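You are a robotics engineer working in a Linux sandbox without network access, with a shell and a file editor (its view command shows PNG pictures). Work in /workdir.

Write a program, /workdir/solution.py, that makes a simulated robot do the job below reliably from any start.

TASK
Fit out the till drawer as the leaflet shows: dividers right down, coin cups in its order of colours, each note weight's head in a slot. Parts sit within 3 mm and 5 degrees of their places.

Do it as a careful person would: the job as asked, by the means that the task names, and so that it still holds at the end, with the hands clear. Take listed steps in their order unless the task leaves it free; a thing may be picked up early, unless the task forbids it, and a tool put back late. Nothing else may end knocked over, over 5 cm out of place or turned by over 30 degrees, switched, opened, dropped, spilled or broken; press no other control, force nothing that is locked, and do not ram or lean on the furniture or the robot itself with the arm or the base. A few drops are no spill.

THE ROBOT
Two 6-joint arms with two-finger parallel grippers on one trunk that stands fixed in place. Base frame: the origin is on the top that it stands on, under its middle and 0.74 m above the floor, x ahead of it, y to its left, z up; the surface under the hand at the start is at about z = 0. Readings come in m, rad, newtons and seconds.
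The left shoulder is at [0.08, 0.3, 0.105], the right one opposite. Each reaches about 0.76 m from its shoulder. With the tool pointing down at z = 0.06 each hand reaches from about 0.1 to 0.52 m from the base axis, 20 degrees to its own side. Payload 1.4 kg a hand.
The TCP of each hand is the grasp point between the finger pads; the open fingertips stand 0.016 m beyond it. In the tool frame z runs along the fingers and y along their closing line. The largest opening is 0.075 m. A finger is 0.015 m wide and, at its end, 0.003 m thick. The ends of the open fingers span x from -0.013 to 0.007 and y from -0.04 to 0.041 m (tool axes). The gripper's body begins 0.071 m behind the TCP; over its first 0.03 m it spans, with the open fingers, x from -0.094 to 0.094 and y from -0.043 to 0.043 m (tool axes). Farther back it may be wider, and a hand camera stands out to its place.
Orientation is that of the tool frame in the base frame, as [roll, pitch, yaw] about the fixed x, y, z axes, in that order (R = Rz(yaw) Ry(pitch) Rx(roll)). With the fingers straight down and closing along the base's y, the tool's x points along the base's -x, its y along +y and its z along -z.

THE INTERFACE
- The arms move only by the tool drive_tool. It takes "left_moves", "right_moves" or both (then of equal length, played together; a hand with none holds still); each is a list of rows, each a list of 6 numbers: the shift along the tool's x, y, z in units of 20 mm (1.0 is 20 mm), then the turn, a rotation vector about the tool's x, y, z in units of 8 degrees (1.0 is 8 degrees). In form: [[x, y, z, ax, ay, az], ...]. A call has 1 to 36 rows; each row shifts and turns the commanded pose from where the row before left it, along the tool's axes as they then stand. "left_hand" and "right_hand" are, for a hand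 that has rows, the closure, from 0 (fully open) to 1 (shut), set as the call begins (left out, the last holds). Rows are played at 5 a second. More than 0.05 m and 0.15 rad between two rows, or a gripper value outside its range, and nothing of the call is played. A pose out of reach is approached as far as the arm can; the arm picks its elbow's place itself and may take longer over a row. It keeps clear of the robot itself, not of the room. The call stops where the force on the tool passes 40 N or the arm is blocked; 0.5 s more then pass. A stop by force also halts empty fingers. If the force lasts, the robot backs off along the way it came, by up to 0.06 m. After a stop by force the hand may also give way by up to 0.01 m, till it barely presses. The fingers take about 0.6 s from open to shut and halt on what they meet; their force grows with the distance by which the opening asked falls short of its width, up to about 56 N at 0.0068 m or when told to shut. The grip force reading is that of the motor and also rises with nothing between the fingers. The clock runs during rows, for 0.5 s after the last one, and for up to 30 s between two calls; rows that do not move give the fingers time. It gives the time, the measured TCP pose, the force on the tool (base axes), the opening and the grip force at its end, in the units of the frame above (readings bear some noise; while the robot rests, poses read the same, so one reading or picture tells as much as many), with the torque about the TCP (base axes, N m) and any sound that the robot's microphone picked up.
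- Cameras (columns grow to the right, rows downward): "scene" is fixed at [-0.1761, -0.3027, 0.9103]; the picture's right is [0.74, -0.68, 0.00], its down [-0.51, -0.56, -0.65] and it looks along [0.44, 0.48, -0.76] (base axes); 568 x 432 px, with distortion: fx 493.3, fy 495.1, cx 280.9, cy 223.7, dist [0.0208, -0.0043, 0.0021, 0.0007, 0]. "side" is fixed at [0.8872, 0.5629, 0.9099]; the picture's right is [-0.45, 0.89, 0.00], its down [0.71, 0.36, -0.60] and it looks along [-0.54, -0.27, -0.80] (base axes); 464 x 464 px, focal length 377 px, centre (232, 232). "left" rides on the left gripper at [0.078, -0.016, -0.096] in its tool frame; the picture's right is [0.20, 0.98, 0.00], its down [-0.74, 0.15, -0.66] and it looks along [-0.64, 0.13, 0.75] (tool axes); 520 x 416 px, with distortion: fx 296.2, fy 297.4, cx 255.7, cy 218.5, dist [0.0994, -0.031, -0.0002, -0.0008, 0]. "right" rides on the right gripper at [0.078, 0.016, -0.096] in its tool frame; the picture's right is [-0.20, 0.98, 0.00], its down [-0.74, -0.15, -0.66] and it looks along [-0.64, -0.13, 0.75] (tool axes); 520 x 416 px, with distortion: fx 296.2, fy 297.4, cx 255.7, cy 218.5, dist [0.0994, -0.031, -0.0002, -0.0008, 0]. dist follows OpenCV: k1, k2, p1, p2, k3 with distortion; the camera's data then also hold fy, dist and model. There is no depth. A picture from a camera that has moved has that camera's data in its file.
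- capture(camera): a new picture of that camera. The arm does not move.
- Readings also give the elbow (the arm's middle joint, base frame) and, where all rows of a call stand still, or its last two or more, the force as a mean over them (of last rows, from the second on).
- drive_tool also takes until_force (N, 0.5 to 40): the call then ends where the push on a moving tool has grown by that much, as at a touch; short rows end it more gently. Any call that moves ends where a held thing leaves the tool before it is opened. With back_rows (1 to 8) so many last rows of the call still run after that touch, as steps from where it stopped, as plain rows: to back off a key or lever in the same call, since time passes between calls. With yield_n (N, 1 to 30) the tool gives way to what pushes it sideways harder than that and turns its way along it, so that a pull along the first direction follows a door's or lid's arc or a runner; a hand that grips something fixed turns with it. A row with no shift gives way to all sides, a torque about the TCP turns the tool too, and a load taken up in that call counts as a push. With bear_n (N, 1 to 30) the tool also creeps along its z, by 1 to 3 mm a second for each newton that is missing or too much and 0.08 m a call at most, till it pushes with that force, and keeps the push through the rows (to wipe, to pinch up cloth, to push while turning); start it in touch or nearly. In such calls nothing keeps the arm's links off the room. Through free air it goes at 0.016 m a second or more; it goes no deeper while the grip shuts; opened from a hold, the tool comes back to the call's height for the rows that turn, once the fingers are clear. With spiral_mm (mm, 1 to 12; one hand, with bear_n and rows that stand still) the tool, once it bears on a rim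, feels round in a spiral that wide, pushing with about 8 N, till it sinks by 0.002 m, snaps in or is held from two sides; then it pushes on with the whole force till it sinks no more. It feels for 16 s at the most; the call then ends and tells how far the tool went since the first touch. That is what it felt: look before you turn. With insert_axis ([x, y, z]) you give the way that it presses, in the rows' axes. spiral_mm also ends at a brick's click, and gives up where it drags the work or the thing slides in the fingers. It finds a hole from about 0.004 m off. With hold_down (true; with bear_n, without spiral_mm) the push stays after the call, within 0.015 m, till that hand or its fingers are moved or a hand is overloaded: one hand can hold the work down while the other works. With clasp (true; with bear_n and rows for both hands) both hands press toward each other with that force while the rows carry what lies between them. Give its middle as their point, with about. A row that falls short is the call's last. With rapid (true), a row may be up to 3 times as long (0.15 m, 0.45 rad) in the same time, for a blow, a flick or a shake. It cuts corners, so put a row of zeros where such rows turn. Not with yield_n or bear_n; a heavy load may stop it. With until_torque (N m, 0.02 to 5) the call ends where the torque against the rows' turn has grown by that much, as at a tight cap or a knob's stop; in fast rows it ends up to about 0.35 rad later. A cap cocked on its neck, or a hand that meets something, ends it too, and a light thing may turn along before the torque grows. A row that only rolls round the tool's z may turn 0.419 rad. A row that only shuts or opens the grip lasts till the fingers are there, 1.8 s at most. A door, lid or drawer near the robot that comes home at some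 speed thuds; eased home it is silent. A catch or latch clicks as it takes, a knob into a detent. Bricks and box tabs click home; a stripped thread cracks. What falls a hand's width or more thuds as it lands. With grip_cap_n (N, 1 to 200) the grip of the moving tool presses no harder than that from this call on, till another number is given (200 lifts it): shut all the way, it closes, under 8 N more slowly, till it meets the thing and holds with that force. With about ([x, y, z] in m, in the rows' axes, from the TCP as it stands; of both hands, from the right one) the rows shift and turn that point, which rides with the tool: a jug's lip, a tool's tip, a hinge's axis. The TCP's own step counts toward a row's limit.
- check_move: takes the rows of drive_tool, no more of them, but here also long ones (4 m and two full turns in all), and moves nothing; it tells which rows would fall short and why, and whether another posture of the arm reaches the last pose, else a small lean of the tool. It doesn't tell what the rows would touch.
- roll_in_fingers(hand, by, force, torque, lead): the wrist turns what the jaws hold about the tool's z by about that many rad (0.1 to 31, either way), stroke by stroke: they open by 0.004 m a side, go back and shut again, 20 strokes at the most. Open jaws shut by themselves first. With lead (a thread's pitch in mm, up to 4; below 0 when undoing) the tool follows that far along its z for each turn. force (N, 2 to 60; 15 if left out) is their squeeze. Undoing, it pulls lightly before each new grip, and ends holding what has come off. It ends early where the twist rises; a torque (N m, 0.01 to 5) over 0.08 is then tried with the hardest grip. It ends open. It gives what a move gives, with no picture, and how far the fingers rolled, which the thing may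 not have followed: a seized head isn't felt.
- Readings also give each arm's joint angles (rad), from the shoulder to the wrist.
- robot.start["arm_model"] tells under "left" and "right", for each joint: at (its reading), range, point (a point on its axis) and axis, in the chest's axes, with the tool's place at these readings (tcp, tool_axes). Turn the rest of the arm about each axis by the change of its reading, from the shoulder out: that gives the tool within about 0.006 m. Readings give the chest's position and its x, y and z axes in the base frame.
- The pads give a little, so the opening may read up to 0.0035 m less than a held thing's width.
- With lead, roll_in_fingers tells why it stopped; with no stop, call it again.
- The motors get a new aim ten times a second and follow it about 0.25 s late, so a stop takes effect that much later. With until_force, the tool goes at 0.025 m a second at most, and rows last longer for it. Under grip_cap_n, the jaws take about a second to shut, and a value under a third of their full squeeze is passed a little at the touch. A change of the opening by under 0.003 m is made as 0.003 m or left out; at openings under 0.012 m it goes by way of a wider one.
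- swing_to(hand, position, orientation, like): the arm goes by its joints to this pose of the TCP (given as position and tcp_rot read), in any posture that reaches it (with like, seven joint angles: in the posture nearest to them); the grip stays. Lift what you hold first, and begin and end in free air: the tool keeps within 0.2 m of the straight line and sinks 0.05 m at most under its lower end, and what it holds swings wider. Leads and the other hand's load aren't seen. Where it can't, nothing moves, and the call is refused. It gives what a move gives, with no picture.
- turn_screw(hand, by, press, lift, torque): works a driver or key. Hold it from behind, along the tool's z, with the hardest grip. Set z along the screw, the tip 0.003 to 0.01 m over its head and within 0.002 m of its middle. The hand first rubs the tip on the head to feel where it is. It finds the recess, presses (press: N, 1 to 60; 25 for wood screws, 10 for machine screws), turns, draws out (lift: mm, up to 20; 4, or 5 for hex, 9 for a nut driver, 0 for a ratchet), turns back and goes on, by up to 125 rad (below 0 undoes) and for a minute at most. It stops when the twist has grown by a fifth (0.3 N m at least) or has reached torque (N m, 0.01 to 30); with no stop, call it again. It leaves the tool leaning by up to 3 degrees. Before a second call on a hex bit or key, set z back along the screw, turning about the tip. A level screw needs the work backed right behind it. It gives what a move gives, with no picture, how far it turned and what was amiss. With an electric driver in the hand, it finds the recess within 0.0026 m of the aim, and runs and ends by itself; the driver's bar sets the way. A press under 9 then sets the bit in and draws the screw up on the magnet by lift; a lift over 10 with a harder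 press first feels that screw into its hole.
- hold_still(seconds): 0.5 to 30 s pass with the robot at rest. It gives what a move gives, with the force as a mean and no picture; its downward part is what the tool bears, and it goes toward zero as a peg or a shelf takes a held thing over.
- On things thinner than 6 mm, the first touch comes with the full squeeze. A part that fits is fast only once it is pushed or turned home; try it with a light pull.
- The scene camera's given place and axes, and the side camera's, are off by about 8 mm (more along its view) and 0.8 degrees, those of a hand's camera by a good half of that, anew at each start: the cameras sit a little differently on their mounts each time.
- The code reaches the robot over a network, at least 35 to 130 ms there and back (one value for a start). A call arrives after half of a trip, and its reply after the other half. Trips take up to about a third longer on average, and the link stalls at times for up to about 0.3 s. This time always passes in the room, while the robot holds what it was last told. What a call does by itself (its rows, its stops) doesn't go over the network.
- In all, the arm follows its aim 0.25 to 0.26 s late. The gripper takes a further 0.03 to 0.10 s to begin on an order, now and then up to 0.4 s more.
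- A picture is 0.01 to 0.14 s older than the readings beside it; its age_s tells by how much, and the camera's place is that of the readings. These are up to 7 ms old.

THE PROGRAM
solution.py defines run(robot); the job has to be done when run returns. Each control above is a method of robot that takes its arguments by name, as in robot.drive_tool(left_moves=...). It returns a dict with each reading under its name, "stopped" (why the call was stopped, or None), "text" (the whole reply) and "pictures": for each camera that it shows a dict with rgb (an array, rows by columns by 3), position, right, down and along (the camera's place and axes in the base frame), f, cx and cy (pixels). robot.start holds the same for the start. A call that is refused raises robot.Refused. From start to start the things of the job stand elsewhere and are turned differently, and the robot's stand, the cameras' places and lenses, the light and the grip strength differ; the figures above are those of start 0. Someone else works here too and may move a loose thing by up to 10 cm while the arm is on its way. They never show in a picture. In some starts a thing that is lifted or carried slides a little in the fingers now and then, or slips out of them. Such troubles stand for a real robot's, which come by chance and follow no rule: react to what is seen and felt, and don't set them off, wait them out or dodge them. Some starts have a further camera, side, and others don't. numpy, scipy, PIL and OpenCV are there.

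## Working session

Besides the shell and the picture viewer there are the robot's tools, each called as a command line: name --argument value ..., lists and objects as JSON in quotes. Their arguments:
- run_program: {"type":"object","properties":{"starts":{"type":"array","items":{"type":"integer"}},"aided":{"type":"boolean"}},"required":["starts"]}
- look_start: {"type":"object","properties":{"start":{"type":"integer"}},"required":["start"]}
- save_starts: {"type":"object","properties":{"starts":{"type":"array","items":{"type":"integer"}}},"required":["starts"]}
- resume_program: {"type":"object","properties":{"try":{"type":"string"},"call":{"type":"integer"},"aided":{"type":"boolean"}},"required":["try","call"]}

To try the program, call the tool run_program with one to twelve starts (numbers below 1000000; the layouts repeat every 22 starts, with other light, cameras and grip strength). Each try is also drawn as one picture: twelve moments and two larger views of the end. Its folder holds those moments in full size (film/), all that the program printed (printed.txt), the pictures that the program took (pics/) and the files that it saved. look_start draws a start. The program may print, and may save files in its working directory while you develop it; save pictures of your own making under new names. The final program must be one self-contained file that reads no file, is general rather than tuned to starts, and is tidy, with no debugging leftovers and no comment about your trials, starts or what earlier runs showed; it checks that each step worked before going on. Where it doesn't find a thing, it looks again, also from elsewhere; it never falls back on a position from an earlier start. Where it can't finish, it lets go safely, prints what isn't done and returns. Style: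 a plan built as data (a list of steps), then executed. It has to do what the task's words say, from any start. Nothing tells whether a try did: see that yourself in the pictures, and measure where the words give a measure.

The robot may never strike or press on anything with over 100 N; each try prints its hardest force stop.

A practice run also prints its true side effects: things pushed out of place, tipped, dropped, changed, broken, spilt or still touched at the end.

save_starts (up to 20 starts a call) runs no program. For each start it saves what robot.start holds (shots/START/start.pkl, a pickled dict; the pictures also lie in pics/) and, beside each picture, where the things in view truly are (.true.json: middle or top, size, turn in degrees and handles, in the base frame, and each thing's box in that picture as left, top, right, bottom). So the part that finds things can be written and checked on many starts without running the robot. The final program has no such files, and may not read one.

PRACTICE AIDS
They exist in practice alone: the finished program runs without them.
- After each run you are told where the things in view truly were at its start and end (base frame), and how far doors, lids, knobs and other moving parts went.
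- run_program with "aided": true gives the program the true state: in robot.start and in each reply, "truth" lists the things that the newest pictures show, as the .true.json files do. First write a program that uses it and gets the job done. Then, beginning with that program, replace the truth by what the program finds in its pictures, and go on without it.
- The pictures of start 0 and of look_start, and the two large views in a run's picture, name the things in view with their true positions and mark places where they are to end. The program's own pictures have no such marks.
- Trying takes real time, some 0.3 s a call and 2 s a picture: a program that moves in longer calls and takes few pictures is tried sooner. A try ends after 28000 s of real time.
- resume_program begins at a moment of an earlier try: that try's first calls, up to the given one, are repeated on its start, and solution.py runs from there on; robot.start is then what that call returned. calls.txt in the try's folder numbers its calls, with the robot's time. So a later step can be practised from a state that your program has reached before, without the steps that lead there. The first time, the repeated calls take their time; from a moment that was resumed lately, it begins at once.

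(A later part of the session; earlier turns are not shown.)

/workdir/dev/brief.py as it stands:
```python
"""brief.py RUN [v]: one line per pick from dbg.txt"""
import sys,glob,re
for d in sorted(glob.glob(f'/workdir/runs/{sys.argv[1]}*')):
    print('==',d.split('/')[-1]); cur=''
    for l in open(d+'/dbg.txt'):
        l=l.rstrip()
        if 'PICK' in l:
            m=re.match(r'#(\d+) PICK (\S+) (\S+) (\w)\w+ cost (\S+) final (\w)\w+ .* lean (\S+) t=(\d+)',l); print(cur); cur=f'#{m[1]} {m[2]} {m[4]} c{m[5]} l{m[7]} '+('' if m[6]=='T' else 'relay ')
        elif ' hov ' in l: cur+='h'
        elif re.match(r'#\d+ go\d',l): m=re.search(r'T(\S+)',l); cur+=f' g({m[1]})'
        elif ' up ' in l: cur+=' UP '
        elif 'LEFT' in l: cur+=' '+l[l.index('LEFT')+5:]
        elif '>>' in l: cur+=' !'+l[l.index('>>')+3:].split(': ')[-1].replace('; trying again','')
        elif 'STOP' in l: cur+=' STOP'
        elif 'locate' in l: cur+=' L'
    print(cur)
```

```bash
cd /workdir; cat src/i_grips.py src/j_scout.py
```

```text
# ---------------------------------------------------------------- choosing grips, and places to change them

PAD = 6 * MM                         # the middle of the finger pads lies this far beyond the TCP
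RISE = 72 * MM                       # a lift that takes any thing over the drawer's rim
TABLE_HALF = 0.64                    # the table reaches at least this far to each side of the drawer
HOVER = 32 * MM                      # the open fingers wait this far over their grip, clear of all things
Grip = namedtuple("Grip", "pose spot width opening cost")
Leg = namedtuple("Leg", "cost arm part grip place final")


def grips_on(shape, spots, yaws, width, opening):
    """The grips from above that leave the open fingers clear.  A spot is x, y and z in mm, and a cost."""
    fingers = HAND_BALLS[:, :3] + np.outer(HAND_BALLS[:, 4], [0, opening * MM / 2, 0])
    grips = []
    for (x, y, z, cost), yaw, lean in itertools.product(spots, yaws, range(-48, 49, 8)):
        spot = flat_pose(x * MM, y * MM, yaw * DEG, z * MM)
        grip = spot @ pose(turn=(0, np.pi + lean * DEG, 0)) @ pose((0, 0, -PAD))
        if (shape.distance(carry(grip, fingers)) - HAND_BALLS[:, 3]).min() > 2 * MM:
            grips.append(Grip(grip, spot, width * MM, opening * MM, cost + (lean / 30) ** 2))
    return grips


GRIPS = {
    LONG: grips_on(LONG, [(x, 0, 33, (x / 60) ** 2) for x in (-110, -60, -42, -22, 22, 42, 60, 110)], (0, 180), 6, 24),
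    SHORT: grips_on(SHORT, [(x, 0, 33, (x / 50) ** 2) for x in (-90, -75, -15, 0, 15, 30, 50, 75)], (0, 180), 6, 24),
    CUP: grips_on(CUP, [(0, y, z, (y / 20) ** 2 + (z - 29) / 6) for y in range(-15, 16, 5) for z in (29, 35)], (90, 270), 4, 24)
    + grips_on(CUP, [(x, 0, 24, 1) for x in (-6, 6)], (0, 180), 64, 75),
    WEIGHT: grips_on(WEIGHT, [(0, 0, 32, 0)], range(0, 360, 15), 12, 34),
}


class Planner:
    """Finds the next move that brings a thing to its place: straight there, or by way of the table."""

    CHANGE = 3.0                     # what putting a thing down on the way costs

    def __init__(self, room):
        self.room = room

    def strains(self, arm, places, grips):
        """For each place and grip, a cost that grows as the arm nears its limits on the way up from there."""
        tools = np.asarray(places)[:, None] @ np.array([grip.pose for grip in grips])
        margin = np.min([arm.margin(arm.chain.solve(lifted(tools, height))) for height in (0, RISE)], 0)
        return np.where(margin > 0.05, 0.15 / np.maximum(margin, 0.05), np.inf)

    def is_clear(self, leg, place):
        """Whether the open hand can come down on the thing at this place."""
        tools = np.array([lifted(place @ leg.grip.pose, height) for height in (0, 0.02, 0.045, RISE)])
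        return self.room.clearance(leg.arm, leg.arm.chain.solve(tools), leg.grip.opening,
                                   self.room.obstacles([leg.part]), load=False, alone=True).min() > 2.5 * MM

    def options(self, part, places):
        """The legs that end at one of these places, with any arm and grip that can be used there.

        Each failure with the thing adds chance to the costs, so that the next try goes another way.
        """
        legs, grips = [], GRIPS[part.shape]
        for arm in self.room.arms.values():
            costs = self.strains(arm, places, grips) + [grip.cost for grip in grips]
            costs += self.room.random.uniform(0, min(part.failures, 4), costs.shape)
            legs += [Leg(costs[i, k], arm, part, grips[k], places[i], True) for i, k in np.argwhere(costs < np.inf)]
        return [leg for leg in legs if self.is_clear(leg, leg.place)]

    def free_spots(self, part):
        """Poses on the table that leave room round the thing, and a cost for crowding."""
        middle = self.room.drawer.pose[1, 3]
        spots = np.array([flat_pose(x, middle + y, yaw) for x, y, yaw in itertools.product(
            np.arange(0.08, 0.5, 0.025), np.arange(-TABLE_HALF, TABLE_HALF, 0.025), np.arange(0, 360, 20) * DEG)])
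        local, radii = part.balls(np.eye(4))
        middles = local @ np.swapaxes(spots[:, :3, :3], 1, 2) + spots[:, None, :3, 3]
        gaps = np.min([middles[..., 0] - 0.03, TABLE_HALF - np.abs(middles[..., 1] - middle)]
                      + [np.linalg.norm(middles[..., :2] - arm.chain.base[:2], axis=-1) - 0.11
                         for arm in self.room.arms.values()], (0, 2)) - radii[0]
        for shape, at in self.room.obstacles([part]):
            near = (gaps > 0.01) & (np.linalg.norm(spots[:, :3, 3] - carry(at, shape.middle), axis=1)
                                    < shape.radius + part.shape.radius + 0.1)
            gaps[near] = np.minimum(gaps[near], shape.distance(carry(inverse(at), middles[near])).min(1) - radii[0])
        return spots[gaps > 0.01], 0.02 / np.minimum(gaps[gaps > 0.01], 0.1)

    def resting_place(self, arm):
        """A free spot where the arm can set down what it holds."""
        part = arm.held
        leg = Leg(0, arm, part, part.grip._replace(pose=inverse(part.local)), None, False)
        spots, crowding = self.free_spots(part)
        costs = self.strains(arm, spots, [leg.grip])[:, 0] + crowding
        for i in np.argsort(costs)[:300]:
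            if costs[i] < np.inf and self.is_clear(leg, spots[i]):
                return spots[i]
        raise Trouble(f"no place to set down the {part.name}")

    def cheapest(self, spots, legs):
        """For each spot: the least cost of using one of these legs' grips there, and that leg."""
        legs = sorted(legs, key=lambda leg: leg.cost)[:80]
        costs = np.hstack([self.strains(leg.arm, spots, [leg.grip]) + leg.cost for leg in legs])
        return costs.min(1), [legs[i] for i in costs.argmin(1)]

    def next_leg(self, part, goals):
        """The first leg of the best way to one of the goals, with the cost of the whole way, or None."""
        picks, puts = self.options(part, [part.pose]), self.options(part, goals)
        ways = [put._replace(cost=pick.cost + put.cost - put.grip.cost) for pick in picks for put in puts
                if pick.arm is put.arm and pick.grip is put.grip]
        if picks and puts and all(way.cost > 2 * self.CHANGE for way in ways):
            spots, crowding = self.free_spots(part)
            (first_costs, firsts), (second_costs, seconds) = self.cheapest(spots, picks), self.cheapest(spots, puts)
            costs = first_costs + second_costs + crowding + self.CHANGE
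            ways += itertools.islice((
                firsts[i]._replace(cost=costs[i], place=spots[i], final=False) for i in np.argsort(costs)[:300]
                if costs[i] < np.inf and self.is_clear(firsts[i], spots[i]) and self.is_clear(seconds[i], spots[i])), 1)
        return min(ways, key=lambda way: way.cost, default=None)


# ---------------------------------------------------------------- finding the things

SURE, LIKELY, FAINT = 0.6, 0.48, 0.3                     # qualities of a find
BEARINGS = (0.7, 0.27, -0.16, -0.59, -1.02, -1.45, -1.88)


def raised(bearing):
    """A posture high over the table with the camera looking down."""
    return np.array([bearing, -0.35, 1.62, 1.45, 1.25, 1.72])


class Scout:
    """Moves the hand cameras about to find things and to check on them."""

    def __init__(self, room, eyes):
        self.room, self.eyes = room, eyes
        self.hints = []

    def park(self, arm):
        if np.abs(arm.tool.posture - raised(-1.02)).max() > 0.2:
            self.room.travel(arm, raised(-1.02), None if arm.held else 0)

    def missing(self):
        return [part for part in self.room.parts if not part.known and not isinstance(part.parent, Part)]

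    def scan(self, name, enough):
        """Takes a picture and seeks all missing things in it.  Doubtful finds are kept as hints."""
        view = self.eyes.take(name)
        self.eyes.track(view)
        failed = set()
        for part in self.missing():
            if part.name not in failed:
                found = self.eyes.search(view, part, enough)
                if not part.known:
                    failed.add(part.name)
                    if found.quality > FAINT:
                        self.hints.append((found, part.name))

    def sweep(self):
        """Swings each hand camera over its side of the table, then asks the fixed cameras."""
        for arm in self.room.arms.values():
            self.park(arm)
        for arm in self.room.arms.values():
            for bearing in BEARINGS:
                self.room.travel(arm, raised(bearing))
                self.scan(arm.hand, SURE)
            self.park(arm)
        for name in self.eyes.cameras:
            if name not in HANDS:
                self.scan(name, SURE + 0.06)

    def follow_hints(self):
        hints, self.hints = sorted(self.hints, key=lambda hint: -hint[0].quality)[:12], []
        for found, name in hints:
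            part = next((part for part in self.missing() if part.name == name), None)
            if part is not None:
                part.put(found.pose, sigmas_of([15, 15, 1], [0.3, 0.3, 8]))
                if not self.room.has_space_for(part) or not self.inspect(part, anew=True):
                    part.forget()

    def comb(self, wanted):
        """Looks over the table patch by patch, from close by, till the wanted things are found."""
        for x, y in itertools.product((0.6, 0.4, 0.2), (0, 0.25, -0.25, 0.5, -0.5)):
            if all(part.known for part in wanted):
                return
            patch = np.array(list(itertools.product((x - 0.1, x + 0.1), (y - 0.12, y + 0.12), (0, 0.1))))
            for arm in itertools.islice(self.views_of(patch, (0.3, 0.55)), 1):
                self.scan(arm.hand, SURE)
            self.follow_hints()

    def find(self, wanted):
        """Makes sure that it is known where these things are."""
        for seek in (self.sweep, lambda: self.comb(wanted)):
            if not all(part.known for part in wanted):
                seek()
                self.follow_hints()
                self.room.surveyed = self.room.leaflet.known
        for part in wanted:
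            if not part.known:
                raise Trouble(f"the {part.name} was not found")

    def views_of(self, points, distances, subject=None):
        """Brings a free hand's camera to one good view of the points after another."""
        arms = sorted(self.room.arms.values(), key=lambda arm: np.linalg.norm(arm.chain.base - points.mean(0)))
        for arm in (arm for arm in arms if arm.held is None):
            self.park(self.room.other(arm))
            for posture in self.room.vantages(arm, points, distances, subject)[::12]:
                try:
                    self.room.travel(arm, posture, 0)
                except Trouble:
                    continue
                yield arm

    def inspect(self, part, anew=False):
        """Looks at a thing from close by and seeks it there if it is not in its place.  Tells whether it is seen."""
        distances = (0.27, 0.55) if part.shape.radius > 0.1 else (0.19, 0.4)
        for arm in itertools.islice(self.views_of(carry(part.pose, part.shape.corners), distances, part), 2):
            view = self.eyes.take(arm.hand)
            if is_good(self.eyes.track(view)[part]) and not anew or self.eyes.search(view, part, LIKELY).quality >= LIKELY:
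                if self.eyes.is_turned_round(view, part):
                    part.shift(HALF_TURN)
                    part.loosen(sigmas_of([3, 3, 0], [0, 0, 3]))
                    self.eyes.track(view)
                return True
        return False

    def locate(self, part):
        """Makes sure of where a thing is: by a close look or, failing that, by a new search."""
        if not (part.known and self.inspect(part)):
            part.forget()
            self.find([part])
            self.inspect(part)
        for member in self.room.family(part):
            member.inspected, member.doubted = True, False

    def read_leaflet(self):
        """The colours of the cups in the leaflet's plan, from left to right."""
        leaflet = self.room.leaflet
        spots = np.array(PLAN_CUPS)[:, None] + [(x * MM, 0, z * MM) for x in (-8, -5, 5, 8) for z in (-5, 0, 5)]
        matches = np.zeros((4, 4))
        for arm in self.views_of(carry(leaflet.pose, leaflet.shape.boxes[1].T), (0.25, 0.5), leaflet):
            view = self.eyes.take(arm.hand)
            seen = is_good(self.eyes.track(view)[leaflet])
            pixels = view.project(carry(leaflet.seen_from(view.camera), spots))
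            if seen and view.inside(pixels).all():
                matches += [sample(view.paint(colour), pixels).mean(1) for colour in CUP_COLOURS]
                ranked = sorted((matches[order, range(4)].sum(), order) for order in itertools.permutations(range(4)))
                if ranked[-1][0] > ranked[-2][0] + 0.4:
                    return [CUP_COLOURS[i] for i in ranked[-1][1]]
        raise Trouble("the leaflet could not be read")
```

```bash
cd /workdir; cat src/k_hands.py src/l_job.py
```

```text
# ---------------------------------------------------------------- the ways into the seats

# A way has points of the thing to watch, the pose where it hovers, how far the points may be off there, and stages.
# A stage has a path, which should bring the points below a height and within a leeway, in so many tries.
# All is against the seat, in millimetres and degrees.  The soft arm lags far behind a thing that it drags,
# so a path that ends at a stop leads well beyond it.
Way = namedtuple("Way", "probes hover leeway stages")
Stage = namedtuple("Stage", "path pace below tries leeway", defaults=(1, np.inf))
OVER = (RIM - FLOOR) / MM


def spot(x=0.0, y=0.0, z=0.0, about_x=0.0, about_y=0.0):
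    return pose(np.multiply((x, y, z), MM), np.multiply((about_x, about_y, 0), DEG))


def divider_way(half, side, last_stages):
    """Leaning, the divider dips one lower edge into its grooves, is drawn against their walls and set upright.

    It goes only a little way in before the next look, for one end left on the rim twists it in the fingers.
    """
    lean = -9 * side
    touch = spot(0, -2.5 * side, OVER - 4.5, lean)
    enter = [spot(0, 18 * side, OVER - 10, lean), spot(0, 4 * side, OVER - 12), spot(z=OVER - 13)]
    return Way([(half, 0, 0), (-half, 0, 0)], lifted(touch, 9.5 * MM), (0.9, 1.5, 2.5),
               [Stage([touch, *enter], SLOW, OVER - 6), *last_stages])


def long_way(side):
    """The long divider ends well centred, for its notches must meet the short ones."""
    return divider_way(169, side, [Stage([spot(z=3)], EASY, 8, 6, (0.7, np.inf))])


def short_way(side):
    """Half way down, the short divider is drawn to and fro till its notch takes the long one."""
    return divider_way(116, side, [Stage([spot(z=26)], EASY, 32),
                                   Stage([spot(x * side, 0, 17) for x in (0, 16, -16, 0)], SLOW, 21, 4),
                                   Stage([spot(z=0)], EASY, 6, 2)])


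def cup_way(side):
    """Tipped, the cup dips one corner into its pocket, is drawn into the pocket's corner and set level."""
    tip = (3.5, 3 * side)
    enter = [spot(-3 * side, 3.5, 44, *tip), spot(8 * side, -8, 44, *tip), spot(3 * side, -3, 40), spot(z=34)]
    return Way(CUP.corners[::2] / MM, spot(-3 * side, 3.5, OVER + 7, *tip), (2, 2, 3),
               [Stage(enter, EASY, 42), Stage([spot(z=1)], EASY, 6, 2)])


WEIGHT_WAY = Way([(0, 52, 0), (0, -10, 0)], spot(z=OVER + 6), (0.9, 0.9, 3),
                 [Stage([spot(z=OVER - 12)], SLOW, OVER - 6), Stage([spot(z=OVER - 26)], EASY, OVER - 19),
                  Stage([spot(z=2)], EASY, 9, 5, (1.7, 2))])
WAYS = {LONG: [long_way(1), long_way(-1)], SHORT: [short_way(1), short_way(-1)],
        CUP: [cup_way(1), cup_way(-1)], WEIGHT: [WEIGHT_WAY]}


# ---------------------------------------------------------------- taking, fitting in and letting go

class Hands:
    """Works with one hand while the other one's camera watches."""

    def __init__(self, room, eyes, scout):
        self.room, self.eyes, self.scout = room, eyes, scout

    def pick(self, leg):
        arm, part, grip = leg.arm, leg.part, leg.grip
        self.scout.park(self.room.other(arm))
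        self.room.travel(arm, arm.chain.solve(lifted(part.pose @ grip.pose, RISE)), grip.opening)
        planned = part.pose
        for turn in range(4):
            seen = self.eyes.watch([arm], [part])
            if turn > 0 and not seen or not is_near(planned, part.pose, sigmas_of(15, 10)):
                part.doubted = True
                arm.rise(RISE - HOVER)
                raise Trouble(f"the {part.name} is not where it was")
            above = lifted(part.pose @ grip.pose, HOVER)
            if turn > 0 and np.linalg.norm((above - arm.tool.pose)[:2, 3]) < 2 * MM:
                break
            arm.settle(above)
        arm.glide([lifted(arm.tool.pose, (part.pose @ grip.pose - arm.tool.pose)[2, 3])], EASY)
        arm.set_fingers(0)
        if abs(arm.opening + 1 * MM - grip.width) > 2.5 * MM:
            part.doubted = True
            self.withdraw(arm, grip.opening)
            raise Trouble(f"the fingers did not get the {part.name}")
        spin = 30 if len(part.shape.posts) else 0.3
        part.attach(arm.tool)
        part.loosen(sigmas_of([1, 6, 1], [4, 1, 5]), grip.spot)
        part.expect(inverse(grip.pose), sigmas_of([50, 0.2, 50], [0.3, 30, spin]), grip.spot)
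        arm.held, part.grip = part, grip
        arm.glide([lifted(arm.tool.pose, height) for height in (20 * MM, RISE)], BRISK)

    def withdraw(self, arm, opening):
        arm.relax()
        arm.set_fingers(opening)
        arm.rise(RISE - 10 * MM)

    def let_go(self, arm, parent, floor):
        """Opens the fingers and rises.  The thing is then taken to stand on this floor of the parent."""
        part, grip = arm.held, arm.held.grip
        part.attach(parent)
        part.loosen(sigmas_of([1, 1, 5], [3, 3, 1]))
        part.expect(flat_pose(*part.local[:2, 3], yaw_of(part.local), floor), sigmas_of([50, 50, 1], [1, 1, 30]))
        arm.held = part.grip = None
        self.withdraw(arm, min(grip.width + 14 * MM, FULL_OPENING))
        part.doubted = part not in self.eyes.watch([arm, self.room.other(arm)], [self.room.drawer, part])

    def tool_for(self, arm, place):
        return place @ inverse(arm.held.local)

    def bring(self, arm, place):
        """Carries the held thing over a place, and brings the other hand's camera to see it there."""
        watcher, part = self.room.other(arm), arm.held
        self.room.travel(arm, arm.chain.solve(self.tool_for(arm, lifted(place, RISE + 5 * MM))))
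        down = arm.chain.solve(self.tool_for(arm, place))
        avoid = [np.concatenate(both) for both in zip(self.room.body(arm), self.room.body(arm, down))]
        points = carry(lifted(place, OVER * MM), part.balls(np.eye(4))[0])
        for posture in self.room.vantages(watcher, points, (0.2, 0.55), None, avoid)[::10]:
            try:
                self.room.travel(watcher, posture)
                break
            except Trouble:
                continue

    def check(self, arm):
        """Measures the drawer and the held thing.  Gives those that were seen."""
        arm.held.jog(0.15)
        arm.tool.strain()
        self.room.drawer.jog(0.15)
        return self.eyes.watch([arm, self.room.other(arm)], [self.room.drawer, arm.held])

    def misses(self, arm, seat, way, wanted=np.eye(4)):
        """How far the held thing's points are from where they would be at the wanted pose, in millimetres."""
        place = inverse(seat) @ arm.held.seen_from(self.room.drawer)
        return carry(place - wanted, np.multiply(way.probes, MM)) / MM

    def ease(self, arm, seat, way):
        """How far the arm stays from its limits on this way; below zero if the hand would touch something."""
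        places = np.array([lifted(way.hover, 18 * MM), way.hover, *way.stages[0].path, spot(z=20), spot()])
        postures = arm.chain.solve(self.tool_for(arm, self.room.drawer.pose @ seat @ places))
        margin = arm.margin(postures).min()
        if margin > 0 and self.room.clearance(arm, postures[-2:], load=False, alone=True).min() < 0:
            return -1
        return margin

    def hover(self, arm, seat, way):
        for _ in range(5):
            arm.settle(self.tool_for(arm, self.room.drawer.pose @ seat @ way.hover))
            self.check(arm)
            if (np.abs(self.misses(arm, seat, way, way.hover)) < way.leeway).all():
                return

    def go_through(self, arm, seat, way):
        """Plays the stages.  Tells whether all of them worked."""
        for stage in way.stages:
            for _ in range(stage.tries):
                arm.glide(self.tool_for(arm, self.room.drawer.pose @ seat @ stage.path), stage.pace)
                self.check(arm)
                misses = self.misses(arm, seat, way)
                worked = misses[:, 2].max() < stage.below
                if worked and (np.abs(misses[:, :2]) < stage.leeway).all() or np.ptp(misses[:, 2]) > 12:
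                    break
            if not worked:
                return False
        return True

    def insert(self, arm, seat):
        part, drawer = arm.held, self.room.drawer
        for _ in range(3):
            planned = drawer.pose
            self.bring(arm, planned @ seat)
            if drawer not in self.check(arm):
                self.scout.locate(drawer)
            elif is_near(planned, drawer.pose, sigmas_of(15, 5)):
                break
        else:
            raise Trouble("the drawer is not seen")
        for turn in range(8):
            ways = [way for way in WAYS[part.shape] if self.ease(arm, seat, way) > 0.02]
            if not ways:
                raise Trouble(f"the {part.name} cannot be fitted with this grip")
            way = sorted(ways, key=lambda way: -self.ease(arm, seat, way))[turn % len(ways)]
            self.hover(arm, seat, way)
            if self.go_through(arm, seat, way):
                return self.let_go(arm, drawer, FLOOR)
            arm.rise((OVER + 12 - self.misses(arm, seat, way)[:, 2].min()) * MM)
            self.check(arm)
        raise Trouble(f"the {part.name} did not go in")

    def set_down(self, arm, place):
        self.bring(arm, place)
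        self.check(arm)
        for height in (10 * MM, 5 * MM):
            arm.settle(self.tool_for(arm, lifted(place, height)))
            self.check(arm)
        arm.glide([lifted(arm.tool.pose, -2 * MM - arm.held.pose[2, 3])], SLOW)
        self.check(arm)
        self.let_go(arm, None, 0)

    def lower_and_leave(self, arm):
        """Lowers the held thing onto whatever is under it, and lets it go there."""
        part = arm.held
        height = carry(part.pose, part.shape.corners)[:, 2].min()
        arm.glide([lifted(arm.tool.pose, -height)], EASY, until_force=8)
        arm.held = None
        self.withdraw(arm, part.grip.opening)


# ---------------------------------------------------------------- the job

Step = namedtuple("Step", "title places")            # places: for each thing of the step, the seats that it may take

# How far off a seated thing may seem.  Walls keep all but the long divider and the weights within a millimetre.
TOLERANCES = {LONG: sigmas_of([1.3, 3, 3], 3), SHORT: sigmas_of([3.5, 3, 3], 3),
              CUP: sigmas_of([3.5, 3.5, 3], 4), WEIGHT: sigmas_of([2.3, 3, 3], 3.5)}


def make_plan(room, colours):
    """The leaflet's steps, in its order."""
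    return [Step("the long divider", {room.dividers[0]: [LONG_SEAT]}),
            Step("the short dividers", {divider: SHORT_SEATS for divider in room.dividers[1:]}),
            Step("the coin cups", {room.cups[colour]: [seat] for colour, seat in zip(colours, CUP_SEATS)}),
            Step("the note weights", {weight: WEIGHT_SEATS for weight in room.weights})]


def ways_round(part, seat):
    """The poses in which a thing fills its seat: some are the same from both ends."""
    return [seat, seat @ HALF_TURN] if part.shape in (LONG, CUP) else [seat]


class Fitter:
    """Carries out the steps, checks each one and recovers from what goes wrong."""

    def __init__(self, robot):
        self.room = Room(robot)
        self.eyes = Eyes(robot, self.room)
        self.scout = Scout(self.room, self.eyes)
        self.hands = Hands(self.room, self.eyes, self.scout)
        self.planner = Planner(self.room)

    def sits_in(self, part, seat):
        if not part.known or part.parent is not self.room.drawer:
            return False
        tolerance = TOLERANCES[part.shape]
        return any(is_near(place, part.local, tolerance) for place in ways_round(part, seat))

    def open_places(self, step):
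        """The things of the step that are not yet in place, each with the seats that are still free."""
        return {part: [seat for seat in seats if not any(self.sits_in(other, seat) for other in step.places)]
                for part, seats in step.places.items() if not any(self.sits_in(part, seat) for seat in seats)}

    def advance(self, places):
        """Makes the easiest move that brings one of these things nearer to its seat."""
        drawer = self.room.drawer
        legs = [self.planner.next_leg(part, [drawer.pose @ place for seat in seats for place in ways_round(part, seat)])
                for part, seats in places.items()]
        if not any(legs):
            for part in places:
                part.doubted = True
            raise Trouble("no hand can make the next move")
        leg = min(filter(None, legs), key=lambda leg: leg.cost)
        if not leg.part.inspected:
            return self.scout.locate(leg.part)
        seat = inverse(drawer.pose) @ leg.place
        try:
            self.hands.pick(leg)
            if leg.final:
                self.hands.insert(leg.arm, seat)
            else:
                self.hands.set_down(leg.arm, leg.place)
        except Trouble:
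            leg.part.failures += 1
            raise

    def put_away(self):
        """Sets down on the table whatever a hand still holds."""
        for arm in self.room.arms.values():
            if arm.held is not None:
                self.scout.park(self.room.other(arm))
                self.hands.set_down(arm, self.planner.resting_place(arm))

    def clear_doubts(self):
        for part in self.room.parts:
            if part.doubted and part.parent is self.room.rack:
                self.scout.locate(self.room.rack)
            if part.doubted:
                self.scout.locate(part)

    def carry_out(self, step):
        for _ in range(6 + 6 * len(step.places)):
            try:
                self.put_away()
                self.clear_doubts()
                if not self.open_places(step):
                    return
                self.advance(self.open_places(step))
            except Trouble as trouble:
                print(f"{step.title}: {trouble}; trying again")
        raise Trouble("too many tries failed")

    def finish(self):
        """Leaves both hands empty and raised, whatever has happened."""
        with contextlib.suppress(Trouble):
            self.put_away()
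        for arm in self.room.arms.values():
            with contextlib.suppress(Trouble):
                if arm.held is not None:
                    self.hands.lower_and_leave(arm)
            with contextlib.suppress(Trouble):
                self.scout.park(arm)


def run(robot):
    fitter = Fitter(robot)
    left = ["all of it"]
    try:
        fitter.scout.find(fitter.room.parts)
        plan = make_plan(fitter.room, fitter.scout.read_leaflet())
        for part in (fitter.room.drawer, fitter.room.rack):
            fitter.scout.locate(part)
        for index, step in enumerate(plan):
            left = [step.title for step in plan[index:]]
            fitter.carry_out(step)
        print("The drawer is fitted out.")
    except Trouble as trouble:
        print(f"Not done: {', '.join(left)} ({trouble}).")
    fitter.finish()
```

```bash
cd /workdir; python dev/brief.py 024 | cut -c1-400
```

```text
== 024_start1
 !all of it (no free way for the left arm).
== 024_start2
 L L
#45 long l c1.5 l-24 hh g(36/40) g(5/7) g(5/6) g(5/6) g(5/5) g(5/5) g(5/5) [1.6 0.8 -0.6][-0.3 -0.2 -0.2] T0/0 E-1,1,-1,0 d81 l66 d80 l79
#93 long r c1.1 l-8 hh g(37/38) g(2/4) g(2/4) g(3/3) [0.8 -0.2 -0.0][-0.5 -0.0 -0.0] T0/0 E-1,0,0,0 d70 l76 d84 l70
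#131 short l c1.2 l-16 hhh g(38/39) g(23/23) g(15/18) g(0/0) [-0.7 0.2 -0.4][0.2 0.1 -0.2] T0/0 E1,1,-1,0 d86 s79 d79 s63
#175 short l c4.4 l-32  !the short divider slipped out of the left hand L
#188 short l c4.5 l-32  !the short divider is not where it was L
#195 short l c4.8 l-32 hhhhh g(41/42) g(24/25) g(17/21) g(0/3) [-0.7 -0.2 -0.1][0.1 0.1 -0.0] T0/0 E0,0,0,0 d74 s77 d85 s65
#244 short l c6.0 l-0 relay  [129.7 40.7 -1.4][0.6 0.7 80.0] T-8/-8 E-2,2,-2,-1 d76 s93 d69 s91
#270 short r c1.6 l-0  !no free way for the left arm
#270 short r c2.4 l-24  !no free way for the left arm
#270 short r c2.7 l-8  !no free way for the left arm
#270 short r c1.3 l-8  !no free way for the left arm
#270 short r c2.0 l-16  !no free way for the left arm
#270 short r c2.7 l-0  !no free way for the left arm
#270 short r c2.1 l-24  !no free way for the left arm
#270 short r c2.9 l-16  !no free way for the left arm
#270 short r c1.6 l-16  !no free way for the left arm
#270 short r c1.8 l-24  !no free way for the left arm
#270 short r c1.7 l-16  !no free way for the left arm
#270 short r c3.3 l-16  !no free way for the left arm
#270 short r c1.7 l-24  !no free way for the left arm
#270 short r c1.9 l-16  !no free way for the left arm
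#270 short r c2.2 l-32  !no free way for the left arm
#270 short r c2.2 l-8  !no free way for the left arm
#270 short r c2.0 l-0  !no free way for the left arm
#270 short r c3.2 l-16  !no free way for the left arm
#270 short r c3.4 l-16  !no free way for the left arm !the short dividers, the coin cups, the note weights (too many tries failed).
== 024_start3
 L L
#42 long l c1.3 l8 hh g(35/38) g(3/5) g(3/5) [-0.9 0.3 -0.5][0.1 -0.3 -0.0] T0/0 E0,0,-1,0 d76 l73 d77 l65
#77 short l c0.9 l-8 hh g(37/38) g(26/26) g(15/17) g(1/1) [-0.1 0.1 -0.4][-0.1 0.2 0.1] T0/0 E0,1,-1,0 d83 s80 d75 s55 | d83 s80 d75 s55
#116 short l c1.0 l-16 hh g(34/36) g(26/26) g(12/15) g(0/1) [-0.3 -0.2 -0.6][-0.1 0.2 -0.1] T0/0 E0,0,-1,0 d81 s81 d87 s60
#155 short l c1.1 l-16 hh g(37/38) g(28/28) g(17/18) g(2/3) [-0.4 0.6 -1.1][-0.2 -0.0 -0.3] T0/0 E-1,1,-1,-1 d77 s80 d78 s60 L
#236 white r c1.1 l-8 hh g(32/32) g(2/3) [-1.2 -1.3 -0.3][-0.0 0.0 0.1] T0/0 E0,0,0,0 d66 w80 d65 w78 L
#269 blue r c2.2 l-24 hhhh g(31/32) g(0/0) [0.1 -1.5 -0.2][-0.3 -0.4 -0.2] T0/0 E0,0,-1,0 d69 b63 d85 b59 | d69 b63 d85 b59 L
#307 yellow l c2.6 l-0 h g(32/34) g(0/1) [-0.2 0.4 0.2][-0.1 0.4 -0.2] T0/0 E0,0,0,1 d69 y76 d70 y75 L
#339 red r c5.8 l-8 relay  [130.1 -97.3 0.1][-0.1 -0.0 -60.3] T-8/-8 E-1,1,0,0 d72 r84 d82 r67
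#366 red l c1.5 l-0 h g(31/32) g(0/1) [1.4 -1.3 0.1][-0.2 -0.3 -0.3] T0/0 E0,0,0,0 d68 r82 d71 r74 L
#397 note r c1.4 l-24 hhh g(38/42) g(22/28) g(2/8) [-1.9 2.0 -0.2][1.1 0.7 -2.0] T0/0 E1,2,-1,0 d74 n38 d81 n49 | d74 n38 d83 n49 L
#434 note r c5.1 l-8 relay  [105.1 -50.1 0.5][-0.0 1.6 160.0] T-8/-8 E0,1,0,1 d72 n66 d77 n56 | d72 n66 d77 n56
#463 note l c0.9 l-16 hhh g(39/41) g(22/23) g(3/5) [0.1 1.3 -0.4][-0.3 -0.5 0.3] T0/0 E0,1,-1,0 d78 n46 d72 n39 | d79 n46 d72 n40 L
#502 note r c6.8 l-40 relay  [106.1 24.9 0.2][-1.6 0.6 178.1] T-8/-8 E0,0,0,0 d77 n69 d70 n56 | d77 n69 d72 n56
#529 note l c0.9 l-16 hh g(42/44) g(27/30) g(3/5) [-0.0 1.2 -0.6][-0.1 -0.5 0.3] T0/0 E-1,1,-1,-1 d74 n47 d81 n54 | d74 n46 d81 n54 L
#567 note r c7.9 l-48 relay  [180.7 -97.4 0.1][0.4 0.5 -100.5] T-8/-8 E1,1,0,0 d69 n55 d76 n55 | d69 n55 d77 n56
#594 note l c1.0 l-16 hhhh g(40/41) g(30/32) g(10/12) g(7/8) [0.5 -0.0 0.7][-0.2 -0.3 -0.2] T0/0 E0,0,0,1 d82 n47 d79 n52 | d82 n47 d79 n53 !The drawer is fitted out.
== 024_start4
 L L
#44 long l c1.4 l-16 hhhh g(37/42) g(3/4) g(2/2) g(3/4) [0.2 -0.1 -0.1][-0.0 0.5 0.2] T0/0 E-1,0,-2,1 d74 l77 d84 l63
#86 short l c1.2 l-8 h g(36/38) g(24/25) g(15/17) g(0/1) [-1.1 -0.1 -0.4][-0.1 -0.0 -0.0] T0/0 E0,0,-1,0 d84 s74 d73 s82
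#123 short l c1.4 l-8 hh g(40/41) g(27/28) g(14/17) g(1/1) [-0.5 0.2 -0.0][0.2 -0.0 -0.1] T0/0 E0,1,0,0 d85 s68 d75 s73
#161 short l c1.9 l-8 hhh g(40/41) g(27/27) g(16/19) g(0/3) [-0.9 0.2 -0.6][-0.1 0.0 -0.0] T0/0 E0,-1,-1,0 d79 s77 d76 s82 L
#205 yellow l c1.1 l-8 hh g(32/34) g(0/2) [-0.8 0.9 -1.7][-0.2 -0.3 0.2] T0/0 E0,-1,-2,-1 d65 y72 d78 y80 L
#240 white l c1.3 l-16 hh g(29/32) g(1/2) [-0.7 -0.6 -1.3][0.6 0.2 -0.4] T0/0 E-1,-2,-2,-1 d73 w67 d79 w70 L
#277 blue l c1.9 l-24 hh g(34/35) g(0/1) [-0.4 0.8 -1.0][-0.0 -0.2 0.5] T0/0 E-1,-1,-1,-1 d71 b83 d69 b67 L
#314 red r c5.3 l-8 relay  [180.5 -30.2 -0.2][-0.5 0.1 -179.7] T-8/-8 E1,0,-1,0 d72 r80 d74 r59 | d72 r80 d74 r61
#341 red l c1.3 l-16  L Lhh g(38/38) g(2/2) [-1.0 1.1 -1.3][-0.2 0.1 0.1] T0/0 E0,0,-1,-1 d66 r74 d74 r83 L
#393 note l c1.1 l-16 hhh g(32/56) UP hhh g(40/40) g(25/28) g(1/5) [-0.4 1.3 0.1][0.1 -0.8 -0.2] T0/0 E0,1,0,0 d86 n59 d79 n55 | d85 n59 d79 n55 L
#448 note r c5.9 l-24 relay  [228.8 45.1 -0.4][-1.3 -0.9 -120.0] T-8/-8 E1,0,-1,-1 d79 n57 d87 n55 | d79 n58 d87 n55
#473 note l c1.0 l-8 hhh g(38/41) g(24/28) g(1/2) [0.5 1.3 -0.5][1.4 -0.9 -0.2] T0/0 E0,0,-2,0 d82 n64 d77 n44 | d82 n64 d77 n46 L
#515 note l c6.7 l-40 relay  [207.3 -1.8 0.1][-0.0 -0.1 -160.1] T-8/-8 E-1,-2,0,0 d0 n49 d93 n73 | d0 n52 d93 n74
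#542 note l c1.0 l-16 hhhh g(41/42) g(25/28) g(3/6) [-0.4 1.3 -0.5][0.2 -1.0 -0.6] T0/0 E0,0,-1,-1 d87 n54 d85 n54 | d87 n54 d85 n54 L
#588 note r c6.9 l-32 relay  [228.6 16.0 0.5][-1.0 -0.7 -119.6] T-8/-8 E1,-1,0,0 d74 n52 d78 n50 | d75 n52 d78 n50
#617 note l c1.2 l-8 hhhh g(39/40) g(23/24) g(1/1) [0.5 0.7 0.2][0.4 -0.0 0.2] T0/0 E0,-1,0,0 d83 n51 d74 n68 | d84 n52 d73 n68 !The drawer is fitted out.
== 024_start5
 L L
#43 long l c1.1 l-16 hhh g(42/52) UP hh g(33/37) g(4/6) [0.0 -0.2 -0.2][-0.8 0.1 -0.0] T0/0 E-1,-1,-1,0 d77 l69 d74 l69
#90 short l c0.9 l-16 hh g(41/41) g(27/28) g(18/19) g(2/2) [0.9 -0.2 -0.5][-0.3 0.5 -0.1] T0/0 E-1,1,-2,1 d85 s80 d65 s68
#131 short l c1.0 l-16 hhhh g(49/52) UP hh g(43/53) UP hhhh g(55/63) UP hhh g(43/53) UP hhhhh g(55/63) UP hhhhh g(43/53) UP hhh g(54/63) UP hhhhh g(52/52) UP  !the short divider did not go in [233.5 529.9 -0.4][0.1 0.7 19.0] T-8/-8 E1,2,-1,1 d0 s96 d0 s74
#320 short l c1.0 l-16 hhhh g(49/54) UP hh g(43/53) UP hh g(49/55) UP hhhhh g(43/53) UP hhh g(51/56) UP hhh g(42/55) UP hhhhh g(49/52) UP hhh g(43/54) UP  !the short divider did not go in [200.9 545.5 -0.4][0.1 0.3 20.2] T-8/-8 E-1,3,0,0 d0 s96 d0 s59 | d0 s87 d0 s65 !no hand can make the next move L L !no hand can make the next move L L !no hand can make the next move L L !no hand can make the ne
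== 024_start6
 L L
#43 long l c1.1 l-16 hh g(37/53) UP hhhh g(41/42) g(14/14) g(13/13) g(13/13) g(13/13) g(13/13) g(13/13) UP hhhh g(39/44) g(14/14) g(14/14) g(14/14) g(13/13) g(13/13) g(13/13) UP hhhhh g(42/43) g(0/4) g(0/1) [-0.7 -0.2 0.4][-0.6 0.1 -0.1] T0/0 E1,0,0,1 d80 l55 d84 l73 | d80 l55 d84 l73
#175 short l c0.9 l-16 hhhh g(35/52) UP hhhh g(44/48) UP hhh g(52/52) UP hhh g(47/52) UP hhh g(52/52) UP hhhh g(48/56) UP hhh g(52/52) UP hhhh g(52/57) UP  !the short divider did not go in [196.6 592.3 0.1][0.5 -0.0 20.5] T-8/-48 E17,32,0,40 d0 s5 d60 s22 | d0 s49 d61 s28
#356 short l c0.9 l-16 hhhhh g(52/52) UP hhhh g(52/56) UP hhhhh g(52/52) UP hhh g(52/57) UP hhhh g(52/52) UP hhhhh g(49/54) UP hhhhh g(52/52) UP hhhhh g(52/57) UP  !the short divider did not go in [184.8 573.4 0.1][0.3 -0.1 20.8] T-8/-36 E10,21,0,28 d0 s24 d0 s45 | d0 s24 d0 s55
#565 short l c0.9 l-16  !the fingers did not get the short divider L
#583 short l c1.4 l-16  !the short divider is not where it was L
#590 short l c1.5 l-16  !the short divider is not where it was L
#597 short l c1.3 l-16 hhhhh g(34/52) UP hhhhh g(52/56) UP hhhh g(33/53) UP hhh g(52/58) UP hhhhh g(29/52) UP  !the short divider cannot be fitted with this grip [389.3 615.0 0.3][0.4 -0.1 1.2] T? d0 s0 d0 s26 | d0 s15 d0 s19 STOP !the left arm was stopped on its way !the short divider was not found !the short divider was not found !the short divider was not found L
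#1171 short l c1.6 l-24  !the short divider is not where it was L
#1178 short l c2.1 l-24  !the fingers did not get the short divider !the short divider was not found !the short divider was not found !the short divider was not found !the short divider was not found L !no hand can make the next move L !the short divider was not found STOP !the right arm was stopped on its way !the short divider was not found !the short divider was not found !the short divider was
```

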